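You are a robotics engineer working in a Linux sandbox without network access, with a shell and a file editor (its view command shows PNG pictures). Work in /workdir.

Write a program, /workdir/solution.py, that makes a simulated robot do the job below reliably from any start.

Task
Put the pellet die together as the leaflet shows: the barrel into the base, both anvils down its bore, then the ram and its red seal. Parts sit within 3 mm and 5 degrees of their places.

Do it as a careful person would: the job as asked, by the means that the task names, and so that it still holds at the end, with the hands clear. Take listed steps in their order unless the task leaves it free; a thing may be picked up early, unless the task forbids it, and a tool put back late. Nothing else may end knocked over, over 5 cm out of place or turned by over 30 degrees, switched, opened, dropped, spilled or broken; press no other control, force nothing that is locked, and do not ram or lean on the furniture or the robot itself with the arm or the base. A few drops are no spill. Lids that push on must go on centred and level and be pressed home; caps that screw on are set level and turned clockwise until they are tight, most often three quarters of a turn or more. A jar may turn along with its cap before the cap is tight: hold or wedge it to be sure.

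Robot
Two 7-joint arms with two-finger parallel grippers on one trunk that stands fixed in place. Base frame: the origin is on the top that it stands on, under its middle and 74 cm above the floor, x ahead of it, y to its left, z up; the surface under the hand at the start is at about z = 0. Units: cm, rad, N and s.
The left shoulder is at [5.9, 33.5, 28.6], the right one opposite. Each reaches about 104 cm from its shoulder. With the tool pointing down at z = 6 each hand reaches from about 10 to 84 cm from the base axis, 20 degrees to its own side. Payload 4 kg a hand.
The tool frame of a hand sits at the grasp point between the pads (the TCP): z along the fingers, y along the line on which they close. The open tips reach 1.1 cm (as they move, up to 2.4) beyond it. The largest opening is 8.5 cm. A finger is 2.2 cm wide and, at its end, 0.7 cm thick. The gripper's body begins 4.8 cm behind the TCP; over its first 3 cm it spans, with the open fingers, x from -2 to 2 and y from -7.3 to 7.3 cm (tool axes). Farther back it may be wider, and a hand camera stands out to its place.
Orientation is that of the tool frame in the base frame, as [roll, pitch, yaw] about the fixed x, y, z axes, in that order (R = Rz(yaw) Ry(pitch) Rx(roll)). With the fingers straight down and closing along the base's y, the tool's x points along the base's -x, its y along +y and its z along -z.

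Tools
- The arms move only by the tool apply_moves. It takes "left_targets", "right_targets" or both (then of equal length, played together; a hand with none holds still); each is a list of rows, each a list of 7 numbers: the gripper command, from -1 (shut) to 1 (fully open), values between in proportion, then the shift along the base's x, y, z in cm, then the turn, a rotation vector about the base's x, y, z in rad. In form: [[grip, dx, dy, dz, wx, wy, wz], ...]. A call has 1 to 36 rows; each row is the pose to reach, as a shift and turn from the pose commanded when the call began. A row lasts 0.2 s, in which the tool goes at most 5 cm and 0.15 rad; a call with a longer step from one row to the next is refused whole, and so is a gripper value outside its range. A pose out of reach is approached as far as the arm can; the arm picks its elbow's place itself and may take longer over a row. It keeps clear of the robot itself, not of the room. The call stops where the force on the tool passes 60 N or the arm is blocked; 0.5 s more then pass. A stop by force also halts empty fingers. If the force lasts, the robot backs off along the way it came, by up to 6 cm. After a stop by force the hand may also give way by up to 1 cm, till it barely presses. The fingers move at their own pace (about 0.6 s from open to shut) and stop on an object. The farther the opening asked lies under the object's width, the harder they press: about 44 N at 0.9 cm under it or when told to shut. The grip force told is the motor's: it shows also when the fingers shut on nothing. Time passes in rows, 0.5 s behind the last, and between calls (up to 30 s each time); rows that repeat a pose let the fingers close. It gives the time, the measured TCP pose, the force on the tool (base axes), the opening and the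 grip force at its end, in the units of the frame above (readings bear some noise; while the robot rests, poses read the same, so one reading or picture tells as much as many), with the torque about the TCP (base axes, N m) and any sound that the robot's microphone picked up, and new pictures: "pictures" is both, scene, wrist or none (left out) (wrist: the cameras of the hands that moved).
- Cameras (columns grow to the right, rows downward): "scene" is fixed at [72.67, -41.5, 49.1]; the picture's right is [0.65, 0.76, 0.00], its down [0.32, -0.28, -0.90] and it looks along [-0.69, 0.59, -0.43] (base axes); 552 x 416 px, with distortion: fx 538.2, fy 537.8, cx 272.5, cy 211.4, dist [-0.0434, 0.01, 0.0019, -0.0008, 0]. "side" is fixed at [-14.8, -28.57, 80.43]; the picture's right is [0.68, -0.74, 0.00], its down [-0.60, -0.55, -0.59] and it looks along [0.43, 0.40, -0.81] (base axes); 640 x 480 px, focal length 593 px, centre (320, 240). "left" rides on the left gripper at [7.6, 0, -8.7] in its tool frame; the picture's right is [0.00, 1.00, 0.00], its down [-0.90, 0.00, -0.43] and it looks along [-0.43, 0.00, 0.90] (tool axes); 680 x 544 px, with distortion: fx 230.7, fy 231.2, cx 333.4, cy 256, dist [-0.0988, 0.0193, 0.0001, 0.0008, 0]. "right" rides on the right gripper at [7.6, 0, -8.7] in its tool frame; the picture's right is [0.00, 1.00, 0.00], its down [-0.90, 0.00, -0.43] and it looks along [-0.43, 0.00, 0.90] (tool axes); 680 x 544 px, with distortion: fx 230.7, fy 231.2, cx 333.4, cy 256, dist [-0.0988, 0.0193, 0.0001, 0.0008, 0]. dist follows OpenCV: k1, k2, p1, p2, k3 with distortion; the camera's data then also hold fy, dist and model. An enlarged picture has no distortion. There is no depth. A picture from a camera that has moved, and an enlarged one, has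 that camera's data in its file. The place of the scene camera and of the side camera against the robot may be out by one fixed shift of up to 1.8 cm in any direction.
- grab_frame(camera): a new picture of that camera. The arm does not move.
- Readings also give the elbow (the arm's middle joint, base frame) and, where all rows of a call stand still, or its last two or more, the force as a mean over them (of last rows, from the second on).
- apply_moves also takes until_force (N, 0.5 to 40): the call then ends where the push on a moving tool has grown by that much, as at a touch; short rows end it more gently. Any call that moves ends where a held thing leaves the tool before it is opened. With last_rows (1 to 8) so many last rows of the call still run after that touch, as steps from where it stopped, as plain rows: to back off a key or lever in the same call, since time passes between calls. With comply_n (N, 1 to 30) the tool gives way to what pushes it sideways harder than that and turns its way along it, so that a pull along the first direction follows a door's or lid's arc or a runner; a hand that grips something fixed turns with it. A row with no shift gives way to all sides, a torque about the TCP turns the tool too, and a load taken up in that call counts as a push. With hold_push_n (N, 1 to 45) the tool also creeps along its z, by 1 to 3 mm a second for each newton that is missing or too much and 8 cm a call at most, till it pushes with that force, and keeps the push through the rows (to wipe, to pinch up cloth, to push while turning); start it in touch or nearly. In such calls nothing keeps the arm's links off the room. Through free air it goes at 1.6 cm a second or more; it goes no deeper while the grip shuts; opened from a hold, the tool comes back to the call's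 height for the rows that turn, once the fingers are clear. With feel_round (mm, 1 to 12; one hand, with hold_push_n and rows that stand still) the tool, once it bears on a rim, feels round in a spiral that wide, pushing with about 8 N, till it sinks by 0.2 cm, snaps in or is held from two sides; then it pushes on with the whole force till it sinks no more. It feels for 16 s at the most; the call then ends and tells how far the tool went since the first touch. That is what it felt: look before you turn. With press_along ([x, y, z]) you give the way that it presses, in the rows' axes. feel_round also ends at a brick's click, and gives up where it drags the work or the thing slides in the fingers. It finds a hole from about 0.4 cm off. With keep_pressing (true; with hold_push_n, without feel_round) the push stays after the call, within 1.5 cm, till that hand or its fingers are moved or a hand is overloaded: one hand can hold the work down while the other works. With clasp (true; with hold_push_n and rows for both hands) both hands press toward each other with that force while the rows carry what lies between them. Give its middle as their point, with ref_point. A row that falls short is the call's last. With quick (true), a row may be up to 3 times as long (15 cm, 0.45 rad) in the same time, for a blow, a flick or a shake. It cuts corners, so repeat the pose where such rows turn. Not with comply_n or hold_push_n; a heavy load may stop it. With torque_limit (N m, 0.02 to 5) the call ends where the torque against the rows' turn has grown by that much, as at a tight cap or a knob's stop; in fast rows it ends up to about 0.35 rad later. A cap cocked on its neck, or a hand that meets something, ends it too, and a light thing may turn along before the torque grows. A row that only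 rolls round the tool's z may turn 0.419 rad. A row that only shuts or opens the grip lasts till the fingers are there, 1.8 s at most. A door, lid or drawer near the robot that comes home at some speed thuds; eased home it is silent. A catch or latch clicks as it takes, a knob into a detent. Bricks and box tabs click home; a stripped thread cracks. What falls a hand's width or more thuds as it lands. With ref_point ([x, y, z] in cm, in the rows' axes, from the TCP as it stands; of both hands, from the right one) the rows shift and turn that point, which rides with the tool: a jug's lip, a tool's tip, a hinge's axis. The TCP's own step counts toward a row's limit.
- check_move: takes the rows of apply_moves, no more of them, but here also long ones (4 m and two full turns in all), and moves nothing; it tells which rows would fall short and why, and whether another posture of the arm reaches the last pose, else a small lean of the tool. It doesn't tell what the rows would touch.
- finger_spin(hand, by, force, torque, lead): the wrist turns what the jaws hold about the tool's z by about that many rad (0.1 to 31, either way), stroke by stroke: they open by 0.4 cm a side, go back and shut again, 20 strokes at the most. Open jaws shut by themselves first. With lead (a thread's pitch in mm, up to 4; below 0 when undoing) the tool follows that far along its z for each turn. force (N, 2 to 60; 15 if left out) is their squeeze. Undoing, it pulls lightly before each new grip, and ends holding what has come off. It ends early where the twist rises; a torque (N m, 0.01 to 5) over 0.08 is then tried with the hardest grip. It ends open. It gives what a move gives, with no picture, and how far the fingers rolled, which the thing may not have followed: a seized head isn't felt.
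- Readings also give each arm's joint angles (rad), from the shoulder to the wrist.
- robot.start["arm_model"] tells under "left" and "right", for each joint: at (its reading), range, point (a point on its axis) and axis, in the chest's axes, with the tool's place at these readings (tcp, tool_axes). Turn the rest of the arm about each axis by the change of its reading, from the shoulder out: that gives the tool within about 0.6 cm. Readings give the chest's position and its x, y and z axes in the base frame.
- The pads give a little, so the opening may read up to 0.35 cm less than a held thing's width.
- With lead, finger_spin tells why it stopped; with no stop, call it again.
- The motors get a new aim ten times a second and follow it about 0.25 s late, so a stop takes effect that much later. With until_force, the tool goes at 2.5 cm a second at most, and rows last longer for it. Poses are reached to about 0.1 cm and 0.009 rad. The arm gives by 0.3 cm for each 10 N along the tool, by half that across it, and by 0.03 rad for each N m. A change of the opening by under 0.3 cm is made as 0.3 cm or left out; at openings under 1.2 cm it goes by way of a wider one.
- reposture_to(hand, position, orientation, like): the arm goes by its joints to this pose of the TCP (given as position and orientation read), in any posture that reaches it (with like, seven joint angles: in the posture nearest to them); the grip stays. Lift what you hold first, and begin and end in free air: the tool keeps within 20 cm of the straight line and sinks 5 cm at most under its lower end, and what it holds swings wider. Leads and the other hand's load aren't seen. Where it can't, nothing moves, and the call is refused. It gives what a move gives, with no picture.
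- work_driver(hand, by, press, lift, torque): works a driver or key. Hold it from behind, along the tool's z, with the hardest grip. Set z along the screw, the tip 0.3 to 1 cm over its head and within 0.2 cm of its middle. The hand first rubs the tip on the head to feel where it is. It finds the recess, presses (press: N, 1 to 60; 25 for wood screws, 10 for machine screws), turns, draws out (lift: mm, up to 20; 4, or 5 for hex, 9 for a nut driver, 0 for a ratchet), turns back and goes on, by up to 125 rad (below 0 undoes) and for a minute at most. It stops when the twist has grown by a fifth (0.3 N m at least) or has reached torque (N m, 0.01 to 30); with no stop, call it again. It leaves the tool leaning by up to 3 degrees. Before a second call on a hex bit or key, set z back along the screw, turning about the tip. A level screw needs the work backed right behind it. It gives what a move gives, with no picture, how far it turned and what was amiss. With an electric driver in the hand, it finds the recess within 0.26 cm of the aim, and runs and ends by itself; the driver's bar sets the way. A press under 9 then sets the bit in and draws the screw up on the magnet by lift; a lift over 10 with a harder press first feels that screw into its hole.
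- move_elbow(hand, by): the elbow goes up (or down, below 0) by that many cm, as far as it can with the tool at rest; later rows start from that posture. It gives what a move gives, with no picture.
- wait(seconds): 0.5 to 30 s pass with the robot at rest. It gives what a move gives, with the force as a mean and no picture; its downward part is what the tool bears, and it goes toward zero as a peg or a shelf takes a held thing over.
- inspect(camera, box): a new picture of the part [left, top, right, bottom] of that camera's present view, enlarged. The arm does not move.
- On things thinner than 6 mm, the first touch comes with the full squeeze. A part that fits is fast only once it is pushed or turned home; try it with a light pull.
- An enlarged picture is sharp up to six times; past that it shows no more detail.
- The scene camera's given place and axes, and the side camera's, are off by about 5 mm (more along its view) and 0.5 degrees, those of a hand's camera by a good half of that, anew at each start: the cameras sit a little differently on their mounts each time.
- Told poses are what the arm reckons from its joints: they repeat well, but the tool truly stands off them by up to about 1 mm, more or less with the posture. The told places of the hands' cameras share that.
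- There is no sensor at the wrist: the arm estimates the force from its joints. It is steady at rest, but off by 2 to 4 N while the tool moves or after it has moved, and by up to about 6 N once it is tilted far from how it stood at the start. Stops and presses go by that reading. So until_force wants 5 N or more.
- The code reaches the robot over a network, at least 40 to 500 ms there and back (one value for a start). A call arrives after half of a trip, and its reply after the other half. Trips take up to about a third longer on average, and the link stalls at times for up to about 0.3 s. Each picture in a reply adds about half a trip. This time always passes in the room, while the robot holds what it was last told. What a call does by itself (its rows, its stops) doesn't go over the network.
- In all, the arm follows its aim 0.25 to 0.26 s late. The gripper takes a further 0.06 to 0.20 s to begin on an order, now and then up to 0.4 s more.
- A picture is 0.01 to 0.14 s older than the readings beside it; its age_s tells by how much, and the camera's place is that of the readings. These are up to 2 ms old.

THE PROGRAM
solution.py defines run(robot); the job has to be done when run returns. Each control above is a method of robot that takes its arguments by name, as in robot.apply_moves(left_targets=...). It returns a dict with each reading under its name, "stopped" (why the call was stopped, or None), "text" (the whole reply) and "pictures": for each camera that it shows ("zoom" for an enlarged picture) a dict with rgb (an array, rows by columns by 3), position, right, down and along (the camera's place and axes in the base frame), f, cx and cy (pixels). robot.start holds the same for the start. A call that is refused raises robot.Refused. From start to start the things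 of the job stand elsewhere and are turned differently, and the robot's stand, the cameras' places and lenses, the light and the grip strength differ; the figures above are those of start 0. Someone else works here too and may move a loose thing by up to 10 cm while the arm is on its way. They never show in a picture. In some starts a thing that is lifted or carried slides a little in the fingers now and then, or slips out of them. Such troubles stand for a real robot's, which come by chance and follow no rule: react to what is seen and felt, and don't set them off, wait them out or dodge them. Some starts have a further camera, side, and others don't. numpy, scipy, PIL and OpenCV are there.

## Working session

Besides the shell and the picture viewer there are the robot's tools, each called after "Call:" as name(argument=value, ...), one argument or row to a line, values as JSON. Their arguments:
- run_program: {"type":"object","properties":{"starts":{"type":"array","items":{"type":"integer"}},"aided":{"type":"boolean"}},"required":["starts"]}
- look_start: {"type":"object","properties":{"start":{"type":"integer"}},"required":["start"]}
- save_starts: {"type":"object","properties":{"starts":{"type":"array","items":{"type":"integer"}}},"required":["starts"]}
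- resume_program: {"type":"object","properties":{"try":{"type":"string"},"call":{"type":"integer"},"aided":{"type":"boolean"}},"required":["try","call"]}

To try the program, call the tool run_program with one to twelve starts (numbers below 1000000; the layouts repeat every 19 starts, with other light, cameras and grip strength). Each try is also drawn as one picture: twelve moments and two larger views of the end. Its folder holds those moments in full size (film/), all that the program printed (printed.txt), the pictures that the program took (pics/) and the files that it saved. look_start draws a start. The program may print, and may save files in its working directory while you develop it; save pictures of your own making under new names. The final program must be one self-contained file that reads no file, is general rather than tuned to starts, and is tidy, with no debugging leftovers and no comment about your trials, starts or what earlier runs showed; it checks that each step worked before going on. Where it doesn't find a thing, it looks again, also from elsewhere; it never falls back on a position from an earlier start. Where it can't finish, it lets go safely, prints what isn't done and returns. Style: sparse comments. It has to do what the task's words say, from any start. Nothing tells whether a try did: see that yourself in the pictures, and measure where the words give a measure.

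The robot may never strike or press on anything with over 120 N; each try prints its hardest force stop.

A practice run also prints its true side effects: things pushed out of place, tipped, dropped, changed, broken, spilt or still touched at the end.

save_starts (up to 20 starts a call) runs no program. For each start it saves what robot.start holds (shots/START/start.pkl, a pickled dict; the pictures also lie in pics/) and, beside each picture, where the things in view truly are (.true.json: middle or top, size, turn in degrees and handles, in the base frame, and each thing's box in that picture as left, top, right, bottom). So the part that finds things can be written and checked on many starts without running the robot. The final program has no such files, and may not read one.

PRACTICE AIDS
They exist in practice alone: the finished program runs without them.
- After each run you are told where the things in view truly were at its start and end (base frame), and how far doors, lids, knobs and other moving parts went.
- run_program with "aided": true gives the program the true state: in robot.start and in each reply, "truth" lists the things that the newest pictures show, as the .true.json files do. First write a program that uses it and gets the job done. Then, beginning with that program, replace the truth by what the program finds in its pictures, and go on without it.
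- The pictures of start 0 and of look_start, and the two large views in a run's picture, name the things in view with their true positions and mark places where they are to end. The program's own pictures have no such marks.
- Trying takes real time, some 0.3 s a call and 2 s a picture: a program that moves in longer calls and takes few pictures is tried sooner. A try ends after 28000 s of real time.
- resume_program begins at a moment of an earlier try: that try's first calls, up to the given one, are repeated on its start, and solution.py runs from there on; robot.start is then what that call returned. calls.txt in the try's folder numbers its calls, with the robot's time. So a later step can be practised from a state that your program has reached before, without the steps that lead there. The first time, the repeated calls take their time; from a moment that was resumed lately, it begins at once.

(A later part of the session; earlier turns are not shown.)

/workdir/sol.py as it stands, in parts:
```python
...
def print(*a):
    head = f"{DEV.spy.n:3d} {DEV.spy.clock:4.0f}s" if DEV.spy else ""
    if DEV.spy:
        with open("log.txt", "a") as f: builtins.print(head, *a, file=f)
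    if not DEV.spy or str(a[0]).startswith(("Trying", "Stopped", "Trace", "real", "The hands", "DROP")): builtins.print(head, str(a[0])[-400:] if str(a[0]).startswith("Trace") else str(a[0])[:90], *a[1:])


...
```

Call:
run_program(
  starts=[79,80,81,82,83,84,85,86,87,88],
  aided=false,
)

```text
start 79: the program ran to its end; ended at 322 s after 190 calls; force stops 0; side effects: none; picture: runs/031_start79/film.png
truly, at the start (base frame, cm): die base middle [24.4, 15.1, 1.2], turned -145.0 degrees; die barrel middle [18.0, -7.7, 2.8], turned -89.0 degrees; die anvil middle [19.8, -3.2, 1.3], turned -125.0 degrees; die anvil middle [14.6, -17.5, 1.3], turned -139.0 degrees; die ram middle [22.8, -18.0, 3.7], turned -99.0 degrees; ram seal middle [15.7, -1.9, 1.0], turned -50.0 degrees; pellet die leaflet middle [48.1, 11.8, 13.3], turned -101.0 degrees; die parts holder middle [21.2, -11.7, 1.2], turned -99.0 degrees; lens wipe box middle [64.0, -36.0, 3.5], turned -97.0 degrees; label tape roll middle [64.0, 64.0, 1.0], turned -90.0 degrees
truly, at the end (base frame, cm): die base middle [24.4, 15.1, 1.2], turned -145.0 degrees; die barrel middle [23.9, 15.9, 3.6], turned -90.0 degrees; die anvil middle [23.9, 15.9, 2.1], turned -121.0 degrees; die anvil middle [23.9, 15.9, 3.1], turned -115.0 degrees; die ram middle [23.8, 15.9, 6.5], turned -68.0 degrees; ram seal middle [23.8, 15.8, 6.1], turned -2.0 degrees
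The barrel is in place.
The anvil is in place.
The anvil is in place.
The ram is in place.
Trying the seal again: it needs another grip.
The seal is in place.

start 80: the program ran to its end; ended at 244 s after 166 calls; force stops 0; side effects: none; picture: runs/031_start80/film.png
truly, at the start (base frame, cm): die base middle [19.6, 10.6, 1.2], turned 64.0 degrees; die barrel middle [12.6, -7.9, 2.5], turned -146.0 degrees; die anvil middle [23.0, -17.0, 1.3], turned 12.0 degrees; die anvil middle [8.9, -24.7, 0.5], turned 120.0 degrees; die ram middle [22.5, -21.5, 3.7], turned -90.0 degrees; ram seal middle [21.2, -26.5, 0.5], turned 22.0 degrees; pellet die leaflet middle [46.2, 7.3, 13.3], turned -76.0 degrees; lens wipe box middle [64.0, -41.0, 3.5], turned -97.0 degrees
truly, at the end (base frame, cm): die base middle [19.6, 10.6, 1.2], turned 64.0 degrees; die barrel middle [20.5, 10.1, 3.6], turned -102.0 degrees; die anvil middle [20.5, 10.1, 2.1], turned 10.0 degrees; die ram middle [20.5, 10.1, 6.5], turned -76.0 degrees; ram seal middle [20.6, 10.1, 6.1], turned 36.0 degrees
The barrel is in place.
The anvil is in place.
The anvil is in place.
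The ram is in place.
The seal is in place.

start 81: the program ran to its end; ended at 330 s after 204 calls; force stops 0; side effects: none; picture: runs/031_start81/film.png
truly, at the start (base frame, cm): die base middle [17.7, 22.4, 1.2], turned -132.0 degrees; die barrel middle [26.7, -8.2, 2.8], turned 133.0 degrees; die anvil middle [18.9, -11.0, 1.3], turned 38.0 degrees; die anvil middle [8.1, -17.1, 0.5], turned -170.0 degrees; die ram middle [22.1, -15.0, 3.7], turned -100.0 degrees; ram seal middle [23.5, 5.0, 0.5], turned 63.0 degrees; pellet die leaflet middle [43.8, 25.7, 13.3], turned -83.0 degrees; die parts holder middle [20.7, -8.7, 1.2], turned -100.0 degrees
truly, at the end (base frame, cm): die base middle [17.7, 22.4, 1.2], turned -132.0 degrees; die barrel middle [17.0, 23.1, 3.6], turned 148.0 degrees; die anvil middle [17.0, 23.1, 2.1], turned -53.0 degrees; die anvil middle [17.0, 23.1, 3.1], turned 121.0 degrees; die ram middle [17.0, 23.1, 6.5], turned -84.0 degrees; ram seal middle [17.0, 23.1, 6.1], turned 63.0 degrees; pellet die leaflet middle [43.8, 25.7, 13.3], turned -83.0 degrees
The barrel is in place.
The anvil is in place.
Trying the anvil again: it has shifted in the fingers.
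Trying the anvil again: it needs another grip.
The anvil is in place.
The ram is in place.
The seal is in place.

start 82: the program ran to its end; ended at 256 s after 176 calls; force stops 0; side effects: none; picture: runs/031_start82/film.png
truly, at the start (base frame, cm): die base middle [10.2, 8.5, 1.2], turned -83.0 degrees; die barrel middle [13.9, -6.2, 2.8], turned -137.0 degrees; die anvil middle [11.4, -11.7, 1.3], turned 15.0 degrees; die anvil middle [5.5, -20.8, 0.5], turned -49.0 degrees; die ram middle [18.8, -15.5, 3.7], turned -91.0 degrees; ram seal middle [21.2, -9.9, 1.3], turned -18.0 degrees; pellet die leaflet middle [45.5, 13.5, 13.3], turned -94.0 degrees; lens wipe box middle [59.0, -36.0, 3.5], turned -97.0 degrees; die parts holder middle [16.4, -9.5, 1.2], turned -91.0 degrees
truly, at the end (base frame, cm): die base middle [10.2, 8.5, 1.2], turned -83.0 degrees; die barrel middle [9.2, 8.4, 3.6], turned -107.0 degrees; die anvil middle [9.2, 8.5, 3.1], turned 25.0 degrees; die anvil middle [9.2, 8.5, 2.1], turned 67.0 degrees; die ram middle [9.2, 8.5, 6.5], turned -91.0 degrees; ram seal middle [9.2, 8.4, 6.1], turned -32.0 degrees
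The barrel is in place.
The anvil is in place.
The anvil is in place.
The ram is in place.
The seal is in place.

start 83: the program ran to its end; ended at 1314 s after 474 calls; force stops 0; side effects: pd anvil1 on the floor; picture: runs/031_start83/film.png
truly, at the start (base frame, cm): die base middle [14.0, 20.9, 1.2], turned -21.0 degrees; die barrel middle [11.4, 4.8, 2.5], turned -78.0 degrees; die anvil middle [9.9, -0.8, 1.3], turned 134.0 degrees; die anvil middle [10.3, -8.7, 1.3], turned 178.0 degrees; die ram middle [17.5, -11.5, 3.7], turned -90.0 degrees; ram seal middle [17.1, -16.2, 0.5], turned -148.0 degrees; pellet die leaflet middle [37.3, 21.0, 13.3], turned -76.0 degrees; die parts holder middle [15.0, -5.5, 1.2], turned -90.0 degrees
truly, at the end (base frame, cm): die base middle [14.0, 20.9, 1.2], turned -21.0 degrees; die barrel middle [13.7, 19.9, 3.6], turned -78.0 degrees; die anvil middle [13.6, 19.9, 2.1], turned 133.0 degrees; die anvil middle [-6.4, -7.4, -73.3], turned 13.0 degrees; die ram middle [17.5, -11.5, 3.7], turned -90.0 degrees; ram seal middle [17.1, -16.2, 0.5], turned -148.0 degrees; pellet die leaflet middle [37.3, 21.0, 13.3], turned -76.0 degrees
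The barrel is in place.
The anvil is in place.
Trying the anvil again: the right arm stopped short: stopped in row 5 (right hand): the held thing left the tool; the commanded pose is now the measured one.
Trying the anvil again: it slipped from the fingers.
Trying the anvil again: no grip reaches it.
Trying the anvil again: it slipped from the fingers.
Trying the anvil again: it isn't where it was.
Trying the anvil again: no grip reaches it.
Stopped: the anvil wasn't found. Not in place: anvil, ram, seal.

start 84: the program ran to its end; ended at 246 s after 170 calls; force stops 0; side effects: none; picture: runs/031_start84/film.png
truly, at the start (base frame, cm): die base middle [23.9, 13.5, 1.2], turned 80.0 degrees; die barrel middle [27.1, -9.7, 2.5], turned -128.0 degrees; die anvil middle [13.1, -8.1, 0.5], turned 127.0 degrees; die anvil middle [14.7, -21.4, 0.5], turned -179.0 degrees; die ram middle [22.5, -16.5, 3.7], turned -90.0 degrees; ram seal middle [19.2, -21.2, 0.5], turned -1.0 degrees; pellet die leaflet middle [48.9, 2.7, 13.3], turned -77.0 degrees; die parts holder middle [20.0, -10.5, 1.2], turned -90.0 degrees; lens wipe box middle [64.0, -36.0, 3.5], turned -97.0 degrees
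truly, at the end (base frame, cm): die base middle [23.9, 13.5, 1.2], turned 80.0 degrees; die barrel middle [25.0, 13.4, 3.6], turned -100.0 degrees; die anvil middle [25.0, 13.4, 2.1], turned 121.0 degrees; die anvil middle [25.0, 13.4, 3.1], turned -160.0 degrees; die ram middle [25.0, 13.4, 6.5], turned -60.0 degrees; ram seal middle [25.0, 13.4, 6.1], turned -1.0 degrees
The barrel is in place.
The anvil is in place.
The anvil is in place.
The ram is in place.
The seal is in place.

start 85: the program ran to its end; ended at 273 s after 164 calls; force stops 0; side effects: none; picture: runs/031_start85/film.png
truly, at the start (base frame, cm): die base middle [24.6, 12.8, 1.2], turned -91.0 degrees; die barrel middle [21.2, -6.4, 2.8], turned -83.0 degrees; die anvil middle [20.4, -14.1, 1.3], turned -175.0 degrees; die anvil middle [6.1, -19.3, 0.5], turned 126.0 degrees; die ram middle [23.4, -17.7, 3.7], turned -83.0 degrees; ram seal middle [15.6, -4.5, 1.3], turned 168.0 degrees; pellet die leaflet middle [47.8, 15.8, 13.3], turned -69.0 degrees; lens wipe box middle [64.0, -36.0, 3.5], turned -97.0 degrees; die parts holder middle [20.1, -12.1, 1.2], turned -83.0 degrees
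truly, at the end (base frame, cm): die base middle [24.6, 12.8, 1.2], turned -91.0 degrees; die barrel middle [23.7, 12.8, 3.6], turned -68.0 degrees; die anvil middle [23.7, 12.8, 2.1], turned -148.0 degrees; die anvil middle [23.7, 12.8, 3.1], turned 150.0 degrees; die ram middle [23.7, 12.8, 6.5], turned -68.0 degrees; ram seal middle [23.7, 12.8, 6.1], turned -163.0 degrees
The barrel is in place.
The anvil is in place.
The anvil is in place.
The ram is in place.
The seal is in place.

start 86: the program ran to its end; ended at 223 s after 165 calls; force stops 0; side effects: none; picture: runs/031_start86/film.png
truly, at the start (base frame, cm): die base middle [40.0, -9.2, 1.2], turned 147.0 degrees; die barrel middle [49.8, 12.6, 2.8], turned 23.0 degrees; die anvil middle [51.5, 4.5, 0.5], turned -30.0 degrees; die anvil middle [65.8, 18.1, 1.3], turned 26.0 degrees; die ram middle [59.4, 20.5, 3.7], turned 45.0 degrees; ram seal middle [58.0, 7.3, 1.3], turned -106.0 degrees; die parts holder middle [56.9, 14.5, 1.2], turned 45.0 degrees; pellet die leaflet middle [25.3, 14.7, 13.3], turned 36.0 degrees; lens wipe box middle [43.9, 63.6, 3.5], turned 38.0 degrees
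truly, at the end (base frame, cm): die base middle [40.0, -9.2, 1.2], turned 147.0 degrees; die barrel middle [40.6, -8.4, 3.6], turned -7.0 degrees; die anvil middle [40.6, -8.3, 2.1], turned -54.0 degrees; die anvil middle [40.6, -8.3, 3.1], turned -11.0 degrees; die ram middle [40.6, -8.4, 6.5], turned 0.0 degrees; ram seal middle [40.6, -8.4, 6.1], turned -121.0 degrees; lens wipe box middle [43.9, 63.6, 3.5], turned 38.0 degrees
The barrel is in place.
The anvil is in place.
The anvil is in place.
The ram is in place.
The seal is in place.

start 87: the program ran to its end; ended at 356 s after 196 calls; force stops 0; side effects: none; picture: runs/031_start87/film.png
truly, at the start (base frame, cm): die base middle [10.4, 10.4, 1.2], turned 135.0 degrees; die barrel middle [15.5, -9.3, 2.8], turned -88.0 degrees; die anvil middle [21.9, -15.1, 0.5], turned 131.0 degrees; die anvil middle [4.8, -22.0, 0.5], turned -34.0 degrees; die ram middle [16.6, -20.7, 3.7], turned -88.0 degrees; ram seal middle [13.4, -24.5, 1.0], turned 11.0 degrees; pellet die leaflet middle [36.8, 7.6, 13.3], turned -89.0 degrees; lens wipe box middle [59.0, -41.0, 3.5], turned -97.0 degrees; die parts holder middle [13.9, -14.8, 1.2], turned -88.0 degrees
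truly, at the end (base frame, cm): die base middle [10.4, 10.4, 1.2], turned 135.0 degrees; die barrel middle [11.0, 11.1, 3.6], turned -71.0 degrees; die anvil middle [11.0, 11.1, 2.1], turned -158.0 degrees; die anvil middle [11.0, 11.1, 3.1], turned -52.0 degrees; die ram middle [11.0, 11.1, 6.5], turned -79.0 degrees; ram seal middle [11.1, 11.1, 6.1], turned -31.0 degrees; lens wipe box middle [59.0, -41.0, 3.5], turned -97.0 degrees
The barrel is in place.
The anvil is in place.
Trying the anvil again: the left arm stopped short: stopped in row 4 (left hand): the held thing left the tool; the commanded pose is now the measured one.
Trying the anvil again: it slipped from the fingers.
The anvil is in place.
The ram is in place.
The seal is in place.

start 88: the program ran to its end; ended at 359 s after 229 calls; force stops 0; side effects: none; picture: runs/031_start88/film.png
truly, at the start (base frame, cm): die base middle [6.3, -9.1, 1.2], turned 40.0 degrees; die barrel middle [7.8, 10.6, 2.5], turned 10.0 degrees; die anvil middle [23.0, 13.3, 1.3], turned 111.0 degrees; die anvil middle [28.1, 3.8, 0.5], turned -19.0 degrees; die ram middle [18.7, 13.7, 3.7], turned 42.0 degrees; ram seal middle [14.5, -0.5, 1.3], turned -115.0 degrees; die parts holder middle [15.9, 7.8, 1.2], turned 42.0 degrees
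truly, at the end (base frame, cm): die base middle [6.3, -9.1, 1.2], turned 40.0 degrees; die barrel middle [6.9, -9.9, 3.6], turned -124.0 degrees; die anvil middle [6.9, -9.9, 2.1], turned 165.0 degrees; die anvil middle [6.9, -9.9, 3.1], turned -45.0 degrees; die ram middle [6.9, -9.9, 6.5], turned 0.0 degrees; ram seal middle [6.9, -10.0, 6.2], turned -130.0 degrees
Trying the barrel again: it isn't where it was.
The barrel is in place.
The anvil is in place.
Trying the anvil again: the left arm stopped short: stopped in row 6 (left hand): the held thing left the tool; the commanded pose is now the measured one.
Trying the anvil again: it slipped from the fingers.
The anvil is in place.
Trying the ram again: the left arm stopped short: stopped in row 5 (left hand): the held thing left the tool; the commanded pose is now the measured one.
Trying the ram again: it slipped from the fingers.
The ram is in place.
The seal is in place.
```

```bash
cd /workdir && cmp solution.py bak/final_031.py && echo same; ls runs/031_start83 | head -20; ls runs/031_start83/pics | wc -l; cat runs/031_start83/printed.txt | head -40; sed -n 85,260p runs/031_start83/calls.txt | cut -c1-200
```

```text
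same
calls.txt
film
film.png
pics
printed.txt
solution.py
406
The barrel is in place.
The anvil is in place.
Trying the anvil again: the right arm stopped short: stopped in row 5 (right hand): the held thing left the tool; the commanded pose is now the measured one.
Trying the anvil again: it slipped from the fingers.
Trying the anvil again: no grip reaches it.
Trying the anvil again: it slipped from the fingers.
Trying the anvil again: it isn't where it was.
Trying the anvil again: no grip reaches it.
Stopped: the anvil wasn't found. Not in place: anvil, ram, seal.
85 148.0 s apply_moves
86 149.7 s apply_moves
87 151.1 s apply_moves
88 151.5 s inspect
89 152.3 s check_move
90 154.3 s apply_moves
91 155.9 s apply_moves
92 157.6 s apply_moves
93 158.1 s check_move
94 160.2 s apply_moves
95 162.8 s apply_moves
96 163.2 s grab_frame
97 164.6 s inspect
98 167.3 s inspect
99 169.8 s inspect
100 172.7 s inspect
101 177.6 s inspect
102 180.5 s inspect
103 182.9 s inspect
104 185.4 s inspect
105 187.4 s check_move
106 189.9 s apply_moves
107 195.9 s apply_moves
108 197.9 s check_move
109 198.7 s check_move
110 199.1 s check_move
111 199.6 s check_move
112 200.7 s check_move
113 201.7 s check_move
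114 202.9 s check_move
115 204.0 s check_move
116 206.1 s check_move
117 206.9 s check_move
118 207.4 s check_move
119 207.8 s check_move
120 208.5 s check_move
121 210.6 s check_move
122 211.4 s check_move
123 212.1 s check_move
124 213.9 s check_move
125 215.9 s check_move
126 216.7 s check_move
127 217.1 s check_move
128 217.5 s check_move
129 218.6 s check_move
130 219.9 s check_move
131 221.2 s check_move
132 222.3 s check_move
133 223.4 s check_move
134 225.7 s check_move
135 226.1 s check_move
136 226.5 s check_move
137 227.3 s check_move
138 228.6 s check_move
139 229.8 s check_move
140 230.3 s check_move
141 231.4 s check_move
142 234.3 s check_move
143 235.2 s check_move
144 235.6 s check_move
145 236.3 s check_move
146 237.1 s check_move
147 238.1 s check_move
148 239.4 s check_move
149 240.8 s check_move
150 241.8 s check_move
151 243.9 s check_move
152 244.3 s check_move
153 245.1 s check_move
154 245.9 s check_move
155 246.9 s check_move
156 248.1 s check_move
157 248.6 s check_move
158 249.8 s check_move
159 252.6 s check_move
160 253.4 s check_move
161 253.8 s check_move
162 254.5 s check_move
163 255.3 s check_move
164 257.4 s check_move
165 257.8 s check_move
166 259.2 s check_move
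167 260.3 s check_move
168 261.5 s check_move
169 266.9 s apply_moves
170 271.2 s apply_moves
171 273.9 s apply_moves
172 274.3 s grab_frame
173 275.6 s inspect
174 277.7 s inspect
175 279.7 s check_move
176 282.4 s apply_moves
177 287.9 s apply_moves
178 292.1 s apply_moves
179 294.3 s check_move
180 297.6 s check_move
181 301.3 s check_move
182 304.6 s check_move
183 307.4 s check_move
184 310.5 s check_move
185 315.9 s check_move
186 320.4 s apply_moves
187 327.9 s apply_moves
188 332.2 s apply_moves
189 332.5 s grab_frame
190 333.2 s inspect
191 336.2 s apply_moves
192 336.5 s inspect
193 338.8 s apply_moves
194 340.4 s apply_moves
195 341.9 s apply_moves
196 343.7 s check_move
197 348.2 s apply_moves
198 354.1 s apply_moves
199 355.6 s apply_moves
200 357.2 s apply_moves
201 357.8 s check_move
202 358.2 s check_move
203 360.1 s apply_moves
204 362.6 s apply_moves
205 362.9 s grab_frame
206 364.3 s inspect
207 366.9 s inspect
208 369.3 s inspect
209 371.8 s inspect
210 374.6 s inspect
211 377.0 s inspect
212 379.4 s inspect
213 382.0 s inspect
214 401.9 s check_move
215 404.3 s apply_moves
216 405.6 s apply_moves
217 406.0 s grab_frame
218 407.4 s inspect
219 410.4 s inspect
220 412.8 s inspect
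221 415.3 s inspect
222 418.2 s inspect
223 420.5 s inspect
224 422.9 s inspect
225 437.3 s check_move
226 437.7 s check_move
227 438.1 s check_move
228 439.0 s check_move
229 439.9 s check_move
230 442.2 s apply_moves
231 446.3 s apply_moves
232 449.6 s apply_moves
233 451.9 s apply_moves
234 452.3 s grab_frame
235 453.6 s inspect
236 455.8 s inspect
237 458.0 s inspect
238 460.2 s inspect
239 461.1 s inspect
240 473.9 s check_move
241 476.5 s apply_moves
242 481.2 s apply_moves
243 483.3 s apply_moves
244 483.7 s check_move
245 487.6 s apply_moves
246 491.4 s apply_moves
247 492.7 s apply_moves
248 495.6 s apply_moves
249 496.0 s grab_frame
250 497.4 s inspect
251 499.9 s inspect
252 504.0 s inspect
253 507.9 s inspect
254 510.9 s inspect
255 523.1 s inspect
256 534.4 s check_move
257 535.8 s apply_moves
258 541.5 s apply_moves
259 544.0 s apply_moves
260 544.4 s grab_frame
```

View /workdir/runs/031_start83/film.png

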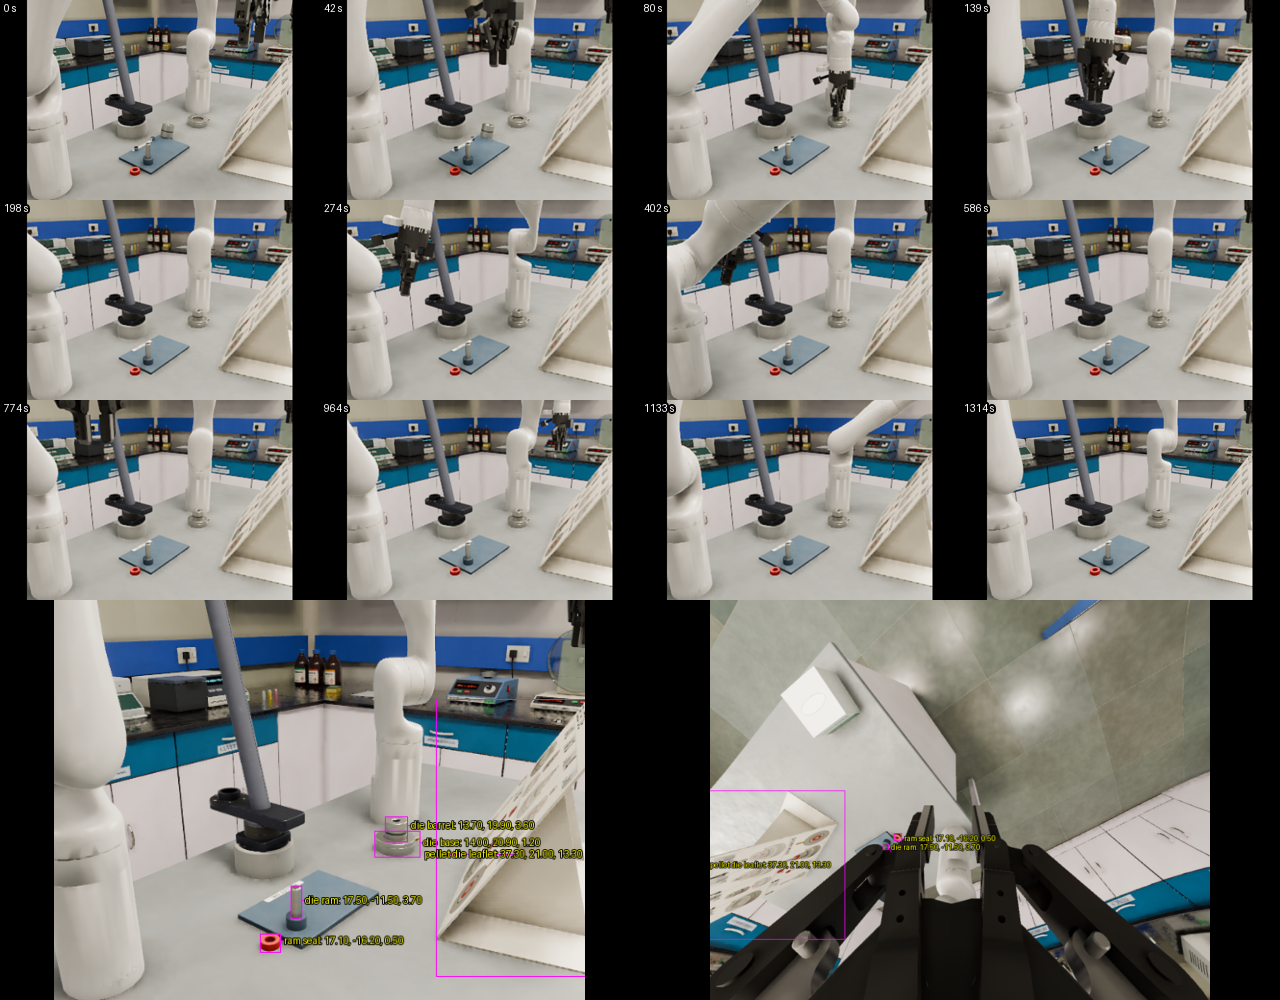

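```bash
cd /workdir && ls runs/031_start83/pics | grep png | sed -n 1,110p | tr '\n' ' '; echo; cat mont.py; cat tail_dev.py
```

```text
000_left.png 000_right.png 000_scene.png 000_side.png 003_zoom.png 006_left.png 009_zoom.png 012_right.png 021_right.png 022_zoom.png 023_zoom.png 024_zoom.png 026_zoom.png 027_zoom.png 028_zoom.png 030_zoom.png 037_right.png 038_zoom.png 040_zoom.png 045_zoom.png 052_zoom.png 053_zoom.png 057_zoom.png 060_zoom.png 061_zoom.png 071_right.png 072_zoom.png 075_zoom.png 080_zoom.png 086_zoom.png 087_zoom.png 090_zoom.png 094_zoom.png 095_zoom.png 101_right.png 102_zoom.png 104_zoom.png 109_zoom.png 118_right.png 119_zoom.png 121_zoom.png 122_zoom.png 123_zoom.png 124_zoom.png 126_zoom.png 127_zoom.png 128_zoom.png 203_left.png 205_zoom.png 206_zoom.png 224_right.png 225_zoom.png 227_zoom.png 241_right.png 242_zoom.png 243_zoom.png 245_zoom.png 246_zoom.png 247_zoom.png 248_zoom.png 249_zoom.png 250_zoom.png 255_right.png 256_zoom.png 257_zoom.png 258_zoom.png 259_zoom.png 260_zoom.png 261_zoom.png 262_zoom.png 273_right.png 274_zoom.png 275_zoom.png 276_zoom.png 277_zoom.png 278_zoom.png 290_left.png 291_zoom.png 292_zoom.png 293_zoom.png 294_zoom.png 295_zoom.png 296_zoom.png 302_left.png 303_zoom.png 304_zoom.png 305_zoom.png 307_zoom.png 308_zoom.png 318_right.png 319_zoom.png 323_right.png 324_zoom.png 325_zoom.png 327_zoom.png 328_zoom.png 329_zoom.png 330_zoom.png 331_zoom.png 332_zoom.png 333_zoom.png 334_zoom.png 335_zoom.png 337_zoom.png 338_zoom.png 342_right.png 343_zoom.png 344_zoom.png 346_zoom.png 347_zoom.png 
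import sys, cv2, numpy as np
def mont(files, out, cols=3, w=600, label=True):
    ims=[]
    for f in files:
        m=cv2.imread(f) if isinstance(f,str) else f
        h=int(w*0.8); s=min(w/m.shape[1],h/m.shape[0])
        m=cv2.resize(m,None,fx=s,fy=s,interpolation=cv2.INTER_AREA if s<1 else cv2.INTER_CUBIC)
        o=np.zeros((h,w,3),np.uint8); o[:min(h,m.shape[0]),:min(w,m.shape[1])]=m[:h,:w]
        if label and isinstance(f,str): cv2.putText(o,f.split('/')[-1][:-4],(4,16),0,0.5,(0,255,255),1)
        ims.append(o)
    while len(ims)%cols: ims.append(ims[0]*0)
    cv2.imwrite(out,np.vstack([np.hstack(ims[i:i+cols]) for i in range(0,len(ims),cols)]))
if __name__=='__main__':
    mont(sys.argv[4:],sys.argv[1],int(sys.argv[2]),int(sys.argv[3]))


# ================================================================ development only
import os, pickle, time, traceback, builtins
np.set_printoptions(precision=2, suppress=True, linewidth=200)
NAMES = {"base": "die base", "barrel": "die barrel", "anvil": "die anvil", "ram": "die ram", "seal": "ram seal"}


DROPS = [] # SET


class Spy:
    def __init__(self, robot):
        self.robot, self.start, self.Refused = robot, robot.start, robot.Refused
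        self.n, self.truth, self.clock, self.log = 0, {}, 0, []
        self.take(robot.start)
        self.rng = np.random.default_rng(int(robot.start["pictures"]["left"]["rgb"].sum()))
        self.drops = list(DROPS)

    def take(self, r):
        self.clock = r.get("clock", self.clock)
        if r.get("truth"):
            self.truth = {}
            for t in r["truth"]: self.truth.setdefault(t["name"], []).append(t)

    def dropping(self, kw):
        job = DEV.job
        hand = next((h for h in job.hands if h.load), None) if job else None
        if hand is None or f"{hand.side}_targets" not in kw or len(kw) > 1: return None
        key, i = f"{hand.side}_targets", job.pieces.index(hand.load)
        rows = kw[key]
        if i not in self.drops or len(rows) < 3 or self.rng.random() > (0.8 if np.linalg.norm(rows[-1][1:3]) > 6 else 0.15): return None
        self.drops.remove(i)
        k, grip = int(self.rng.integers(0, len(rows) - 1)), rows[0][0]
        kw[key] = [[(2 * (hand.hold.open + 0.5) / 8.5 - 1) if j >= k else grip, *row[1:]] for j, row in enumerate((rows + rows[-1:] * 2)[:k + 3])]
        print(f"DROP {hand.load.part.name} near {(hand.aim[:3, 3] + rows[k][1:4]).round(0)}")
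        return key, grip

    def __getattr__(self, name):
        def call(**kw):
            self.n += 1
            drop = name == "apply_moves" and self.dropping(kw)
            r = getattr(self.robot, name)(**kw)
            if drop:
                key, grip = drop
                r = dict(self.robot.apply_moves(**{key: [[grip, 0, 0, 0, 0, 0, 0]] * 2}), stopped="stopped: the held thing left the tool")
            self.take(r)
            self.log.append((self.n, name, kw, {k: v for k, v in r.items() if k != "pictures"}))
            if r.get("stopped") and "until_force" not in kw: print("  STOPPED", r["stopped"])
            if any(w in r.get("text", "") for w in ("thud", "click", "crack", "heard", "sound")): print("  SOUND", [l for l in r["text"].split("\n") if any(w in l for w in ("thud", "click", "crack", "heard", "sound"))])
            return r
        return call


class Dev:
    spy, k, notes, job = None, 0, [], None

    def note(self, hand, view, thing, at, score, tag, shape, screens, change=None):
        self.k += 1
        text = f"   [{self.k}] {tag} {thing.part.name} {hand.side[0]} {score:.2f} {at[:3, 3]} tilt {np.degrees(tilt(at)):.1f} {view.scale(at[:3, 3]):.0f}px/cm"
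        if change is not None: text += f" slid {change[:3, 3]} {np.degrees(tilt(change)):.1f}"
        ts = self.spy.truth.get(NAMES[thing.part.name]) if self.spy else None
        if ts:
            def centre(t):
                c = np.array(t["centre"], float)
                return c - heading(np.radians(t["yaw"]) + np.pi / 2) if thing.part is BASE else c
            t = min(ts, key=lambda t: np.linalg.norm(centre(t) - at[:3, 3]))
            text += f"  ERR {at[:3, 3] - centre(t)} t{t['tilt']}"
        print(text)
        if self.spy is None: return
        os.makedirs("dbg", exist_ok=True)
        m = view.rgb[:, :, ::-1].copy()
        for u in visible_edges(view, shape, at, screens, 72)[1]: cv2.circle(m, (int(u[0] * 16), int(u[1] * 16)), 14, (0, 255, 0), -1, cv2.LINE_AA, 4)
        cv2.putText(m, f"{self.k} {tag} {thing.part.name} {score:.2f}", (5, 30), 0, 1, (0, 255, 255), 2)
        cv2.imwrite(f"dbg/{self.k:03d}.jpg", m)
        self.notes.append(dict(k=self.k, call=self.spy.n, tag=tag, part=thing.part.name, at=at, score=score, aim=hand.aim, frame=view.frame, held=hand.held,
                               opening=hand.opening, screens=[s.corners for s in screens], layers=[(p.name, z) for p, z in getattr(shape, "layers", [])],
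                               picture={k: (cv2.imencode(".png", v)[1] if k == "rgb" else v) for k, v in view.picture.items()}))

    def furniture(self, bench, score):
        self.job = bench
        f = lambda m: None if m is None else f"({m[0, 3]:.1f},{m[1, 3]:.1f},{np.degrees(bearing(m[:3, 0])):.0f})"
        print(f"   holder {f(bench.holder)} {score:.2f} leaflet {f(bench.leaflet)} {bench.leaflet_rank:.1f}")


DEV = Dev()
plain_run = run


def print(*a):
    head = f"{DEV.spy.n:3d} {DEV.spy.clock:4.0f}s" if DEV.spy else ""
    if DEV.spy:
        with open("log.txt", "a") as f: builtins.print(head, *a, file=f)
    if not DEV.spy or str(a[0]).startswith(("Trying", "Stopped", "Trace", "real", "The hands", "DROP")): builtins.print(head, str(a[0])[-400:] if str(a[0]).startswith("Trace") else str(a[0])[:90], *a[1:])


def run(robot):
    DEV.spy, DEV.k, DEV.notes, DEV.job = Spy(robot), 0, [], None
    t0, c0 = time.time(), time.process_time()
    try:
        plain_run(DEV.spy)
    except Exception:
        print(traceback.format_exc())
    finally:
        print(f"real {time.time() - t0:.0f} s, cpu {time.process_time() - c0:.0f} s, {__import__('resource').getrusage(0).ru_maxrss // 1024} MB")
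        pickle.dump(dict(log=DEV.spy.log, notes=DEV.notes), open("dev.pkl", "wb"))
```

```bash
cd /workdir; P=runs/031_start83/pics; python3 mont.py v/a.png 4 480 $P/101_right.png $P/109_zoom.png $P/118_right.png $P/127_zoom.png $P/128_zoom.png $P/203_left.png $P/205_zoom.png $P/206_zoom.png $P/224_right.png $P/225_zoom.png $P/227_zoom.png $P/241_right.png; python3 - <<'E'
import json,numpy as np
for n in ['101_right','109_zoom','118_right','127_zoom','128_zoom','203_left','205_zoom','206_zoom','224_right','225_zoom','227_zoom','241_right']:
    j=json.load(open(f'/workdir/runs/031_start83/pics/{n}.json'))
    p=np.array(j['position']);a=np.array(j['along'])
    print(n,p.round(1),a.round(2),(p+a*(0.6-p[2])/a[2]).round(1))
E
```

```text
101_right [12.6  0.2 16.2] [-0.14 -0.54 -0.83] [  9.9 -10.    0.6]
109_zoom [12.4 -0.5 13.3] [-0.14 -0.54 -0.83] [10.2 -8.8  0.6]
118_right [19.5  2.  31.5] [-0.55 -0.32 -0.77] [ -2.7 -10.9   0.6]
127_zoom [19.5  2.  31.5] [-0.55 -0.32 -0.77] [ -2.7 -10.9   0.6]
128_zoom [19.5  2.  31.5] [-0.55 -0.32 -0.77] [ -2.7 -10.9   0.6]
203_left [  0.4 -23.4  31.8] [ 0.1   0.16 -0.98] [  3.5 -18.3   0.6]
205_zoom [  0.4 -23.4  31.9] [ 0.1   0.16 -0.98] [  3.5 -18.3   0.6]
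206_zoom [  0.4 -23.4  31.9] [ 0.1   0.16 -0.98] [  3.5 -18.3   0.6]
224_right [-15.9 -28.3  10.4] [ 0.83 -0.14 -0.54] [ -0.9 -30.9   0.6]
225_zoom [-16.  -28.3  10.5] [ 0.83 -0.14 -0.54] [ -0.9 -30.9   0.6]
227_zoom [-13.9 -28.5   7. ] [ 0.83 -0.14 -0.54] [ -4.1 -30.2   0.6]
241_right [  9.9 -11.3  31.6] [-0.32 -0.55 -0.77] [ -2.8 -33.6   0.6]
```

View /workdir/v/a.png

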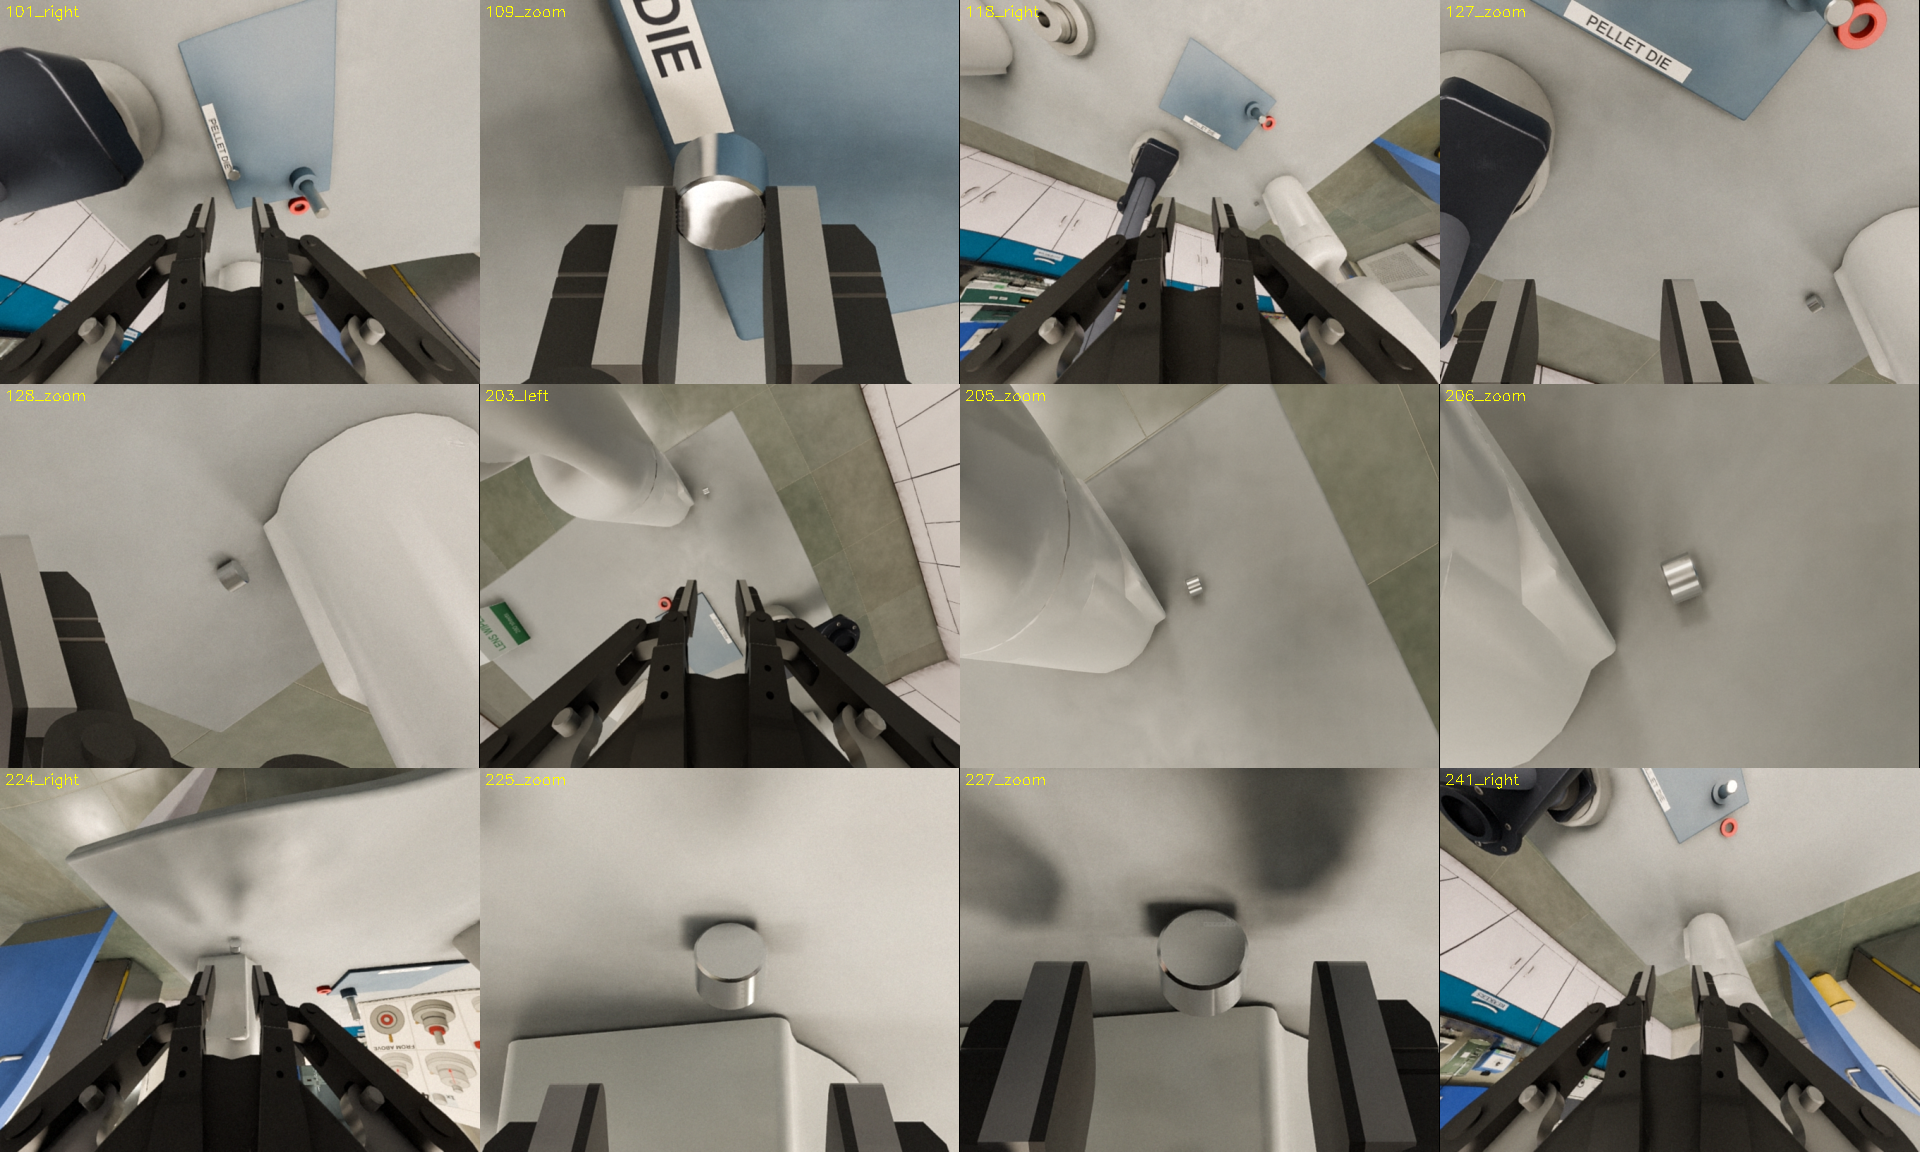

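```bash
cd /workdir && F=""; for s in 79 80 81 82 84 85 86 87 88; do f=$(ls runs/031_start$s/pics/*_zoom.png | tail -1); cp $f v/end_$s.png; F="$F v/end_$s.png"; done; python3 mont.py v/b.png 3 560 $F; cmp solution.py runs/031_start88/solution.py && echo "solution.py is the version that ran"; grep -nE "open\(|pickle|truth|imwrite|import os" solution.py | grep -v first_open
```

```text
solution.py is the version that ran
```

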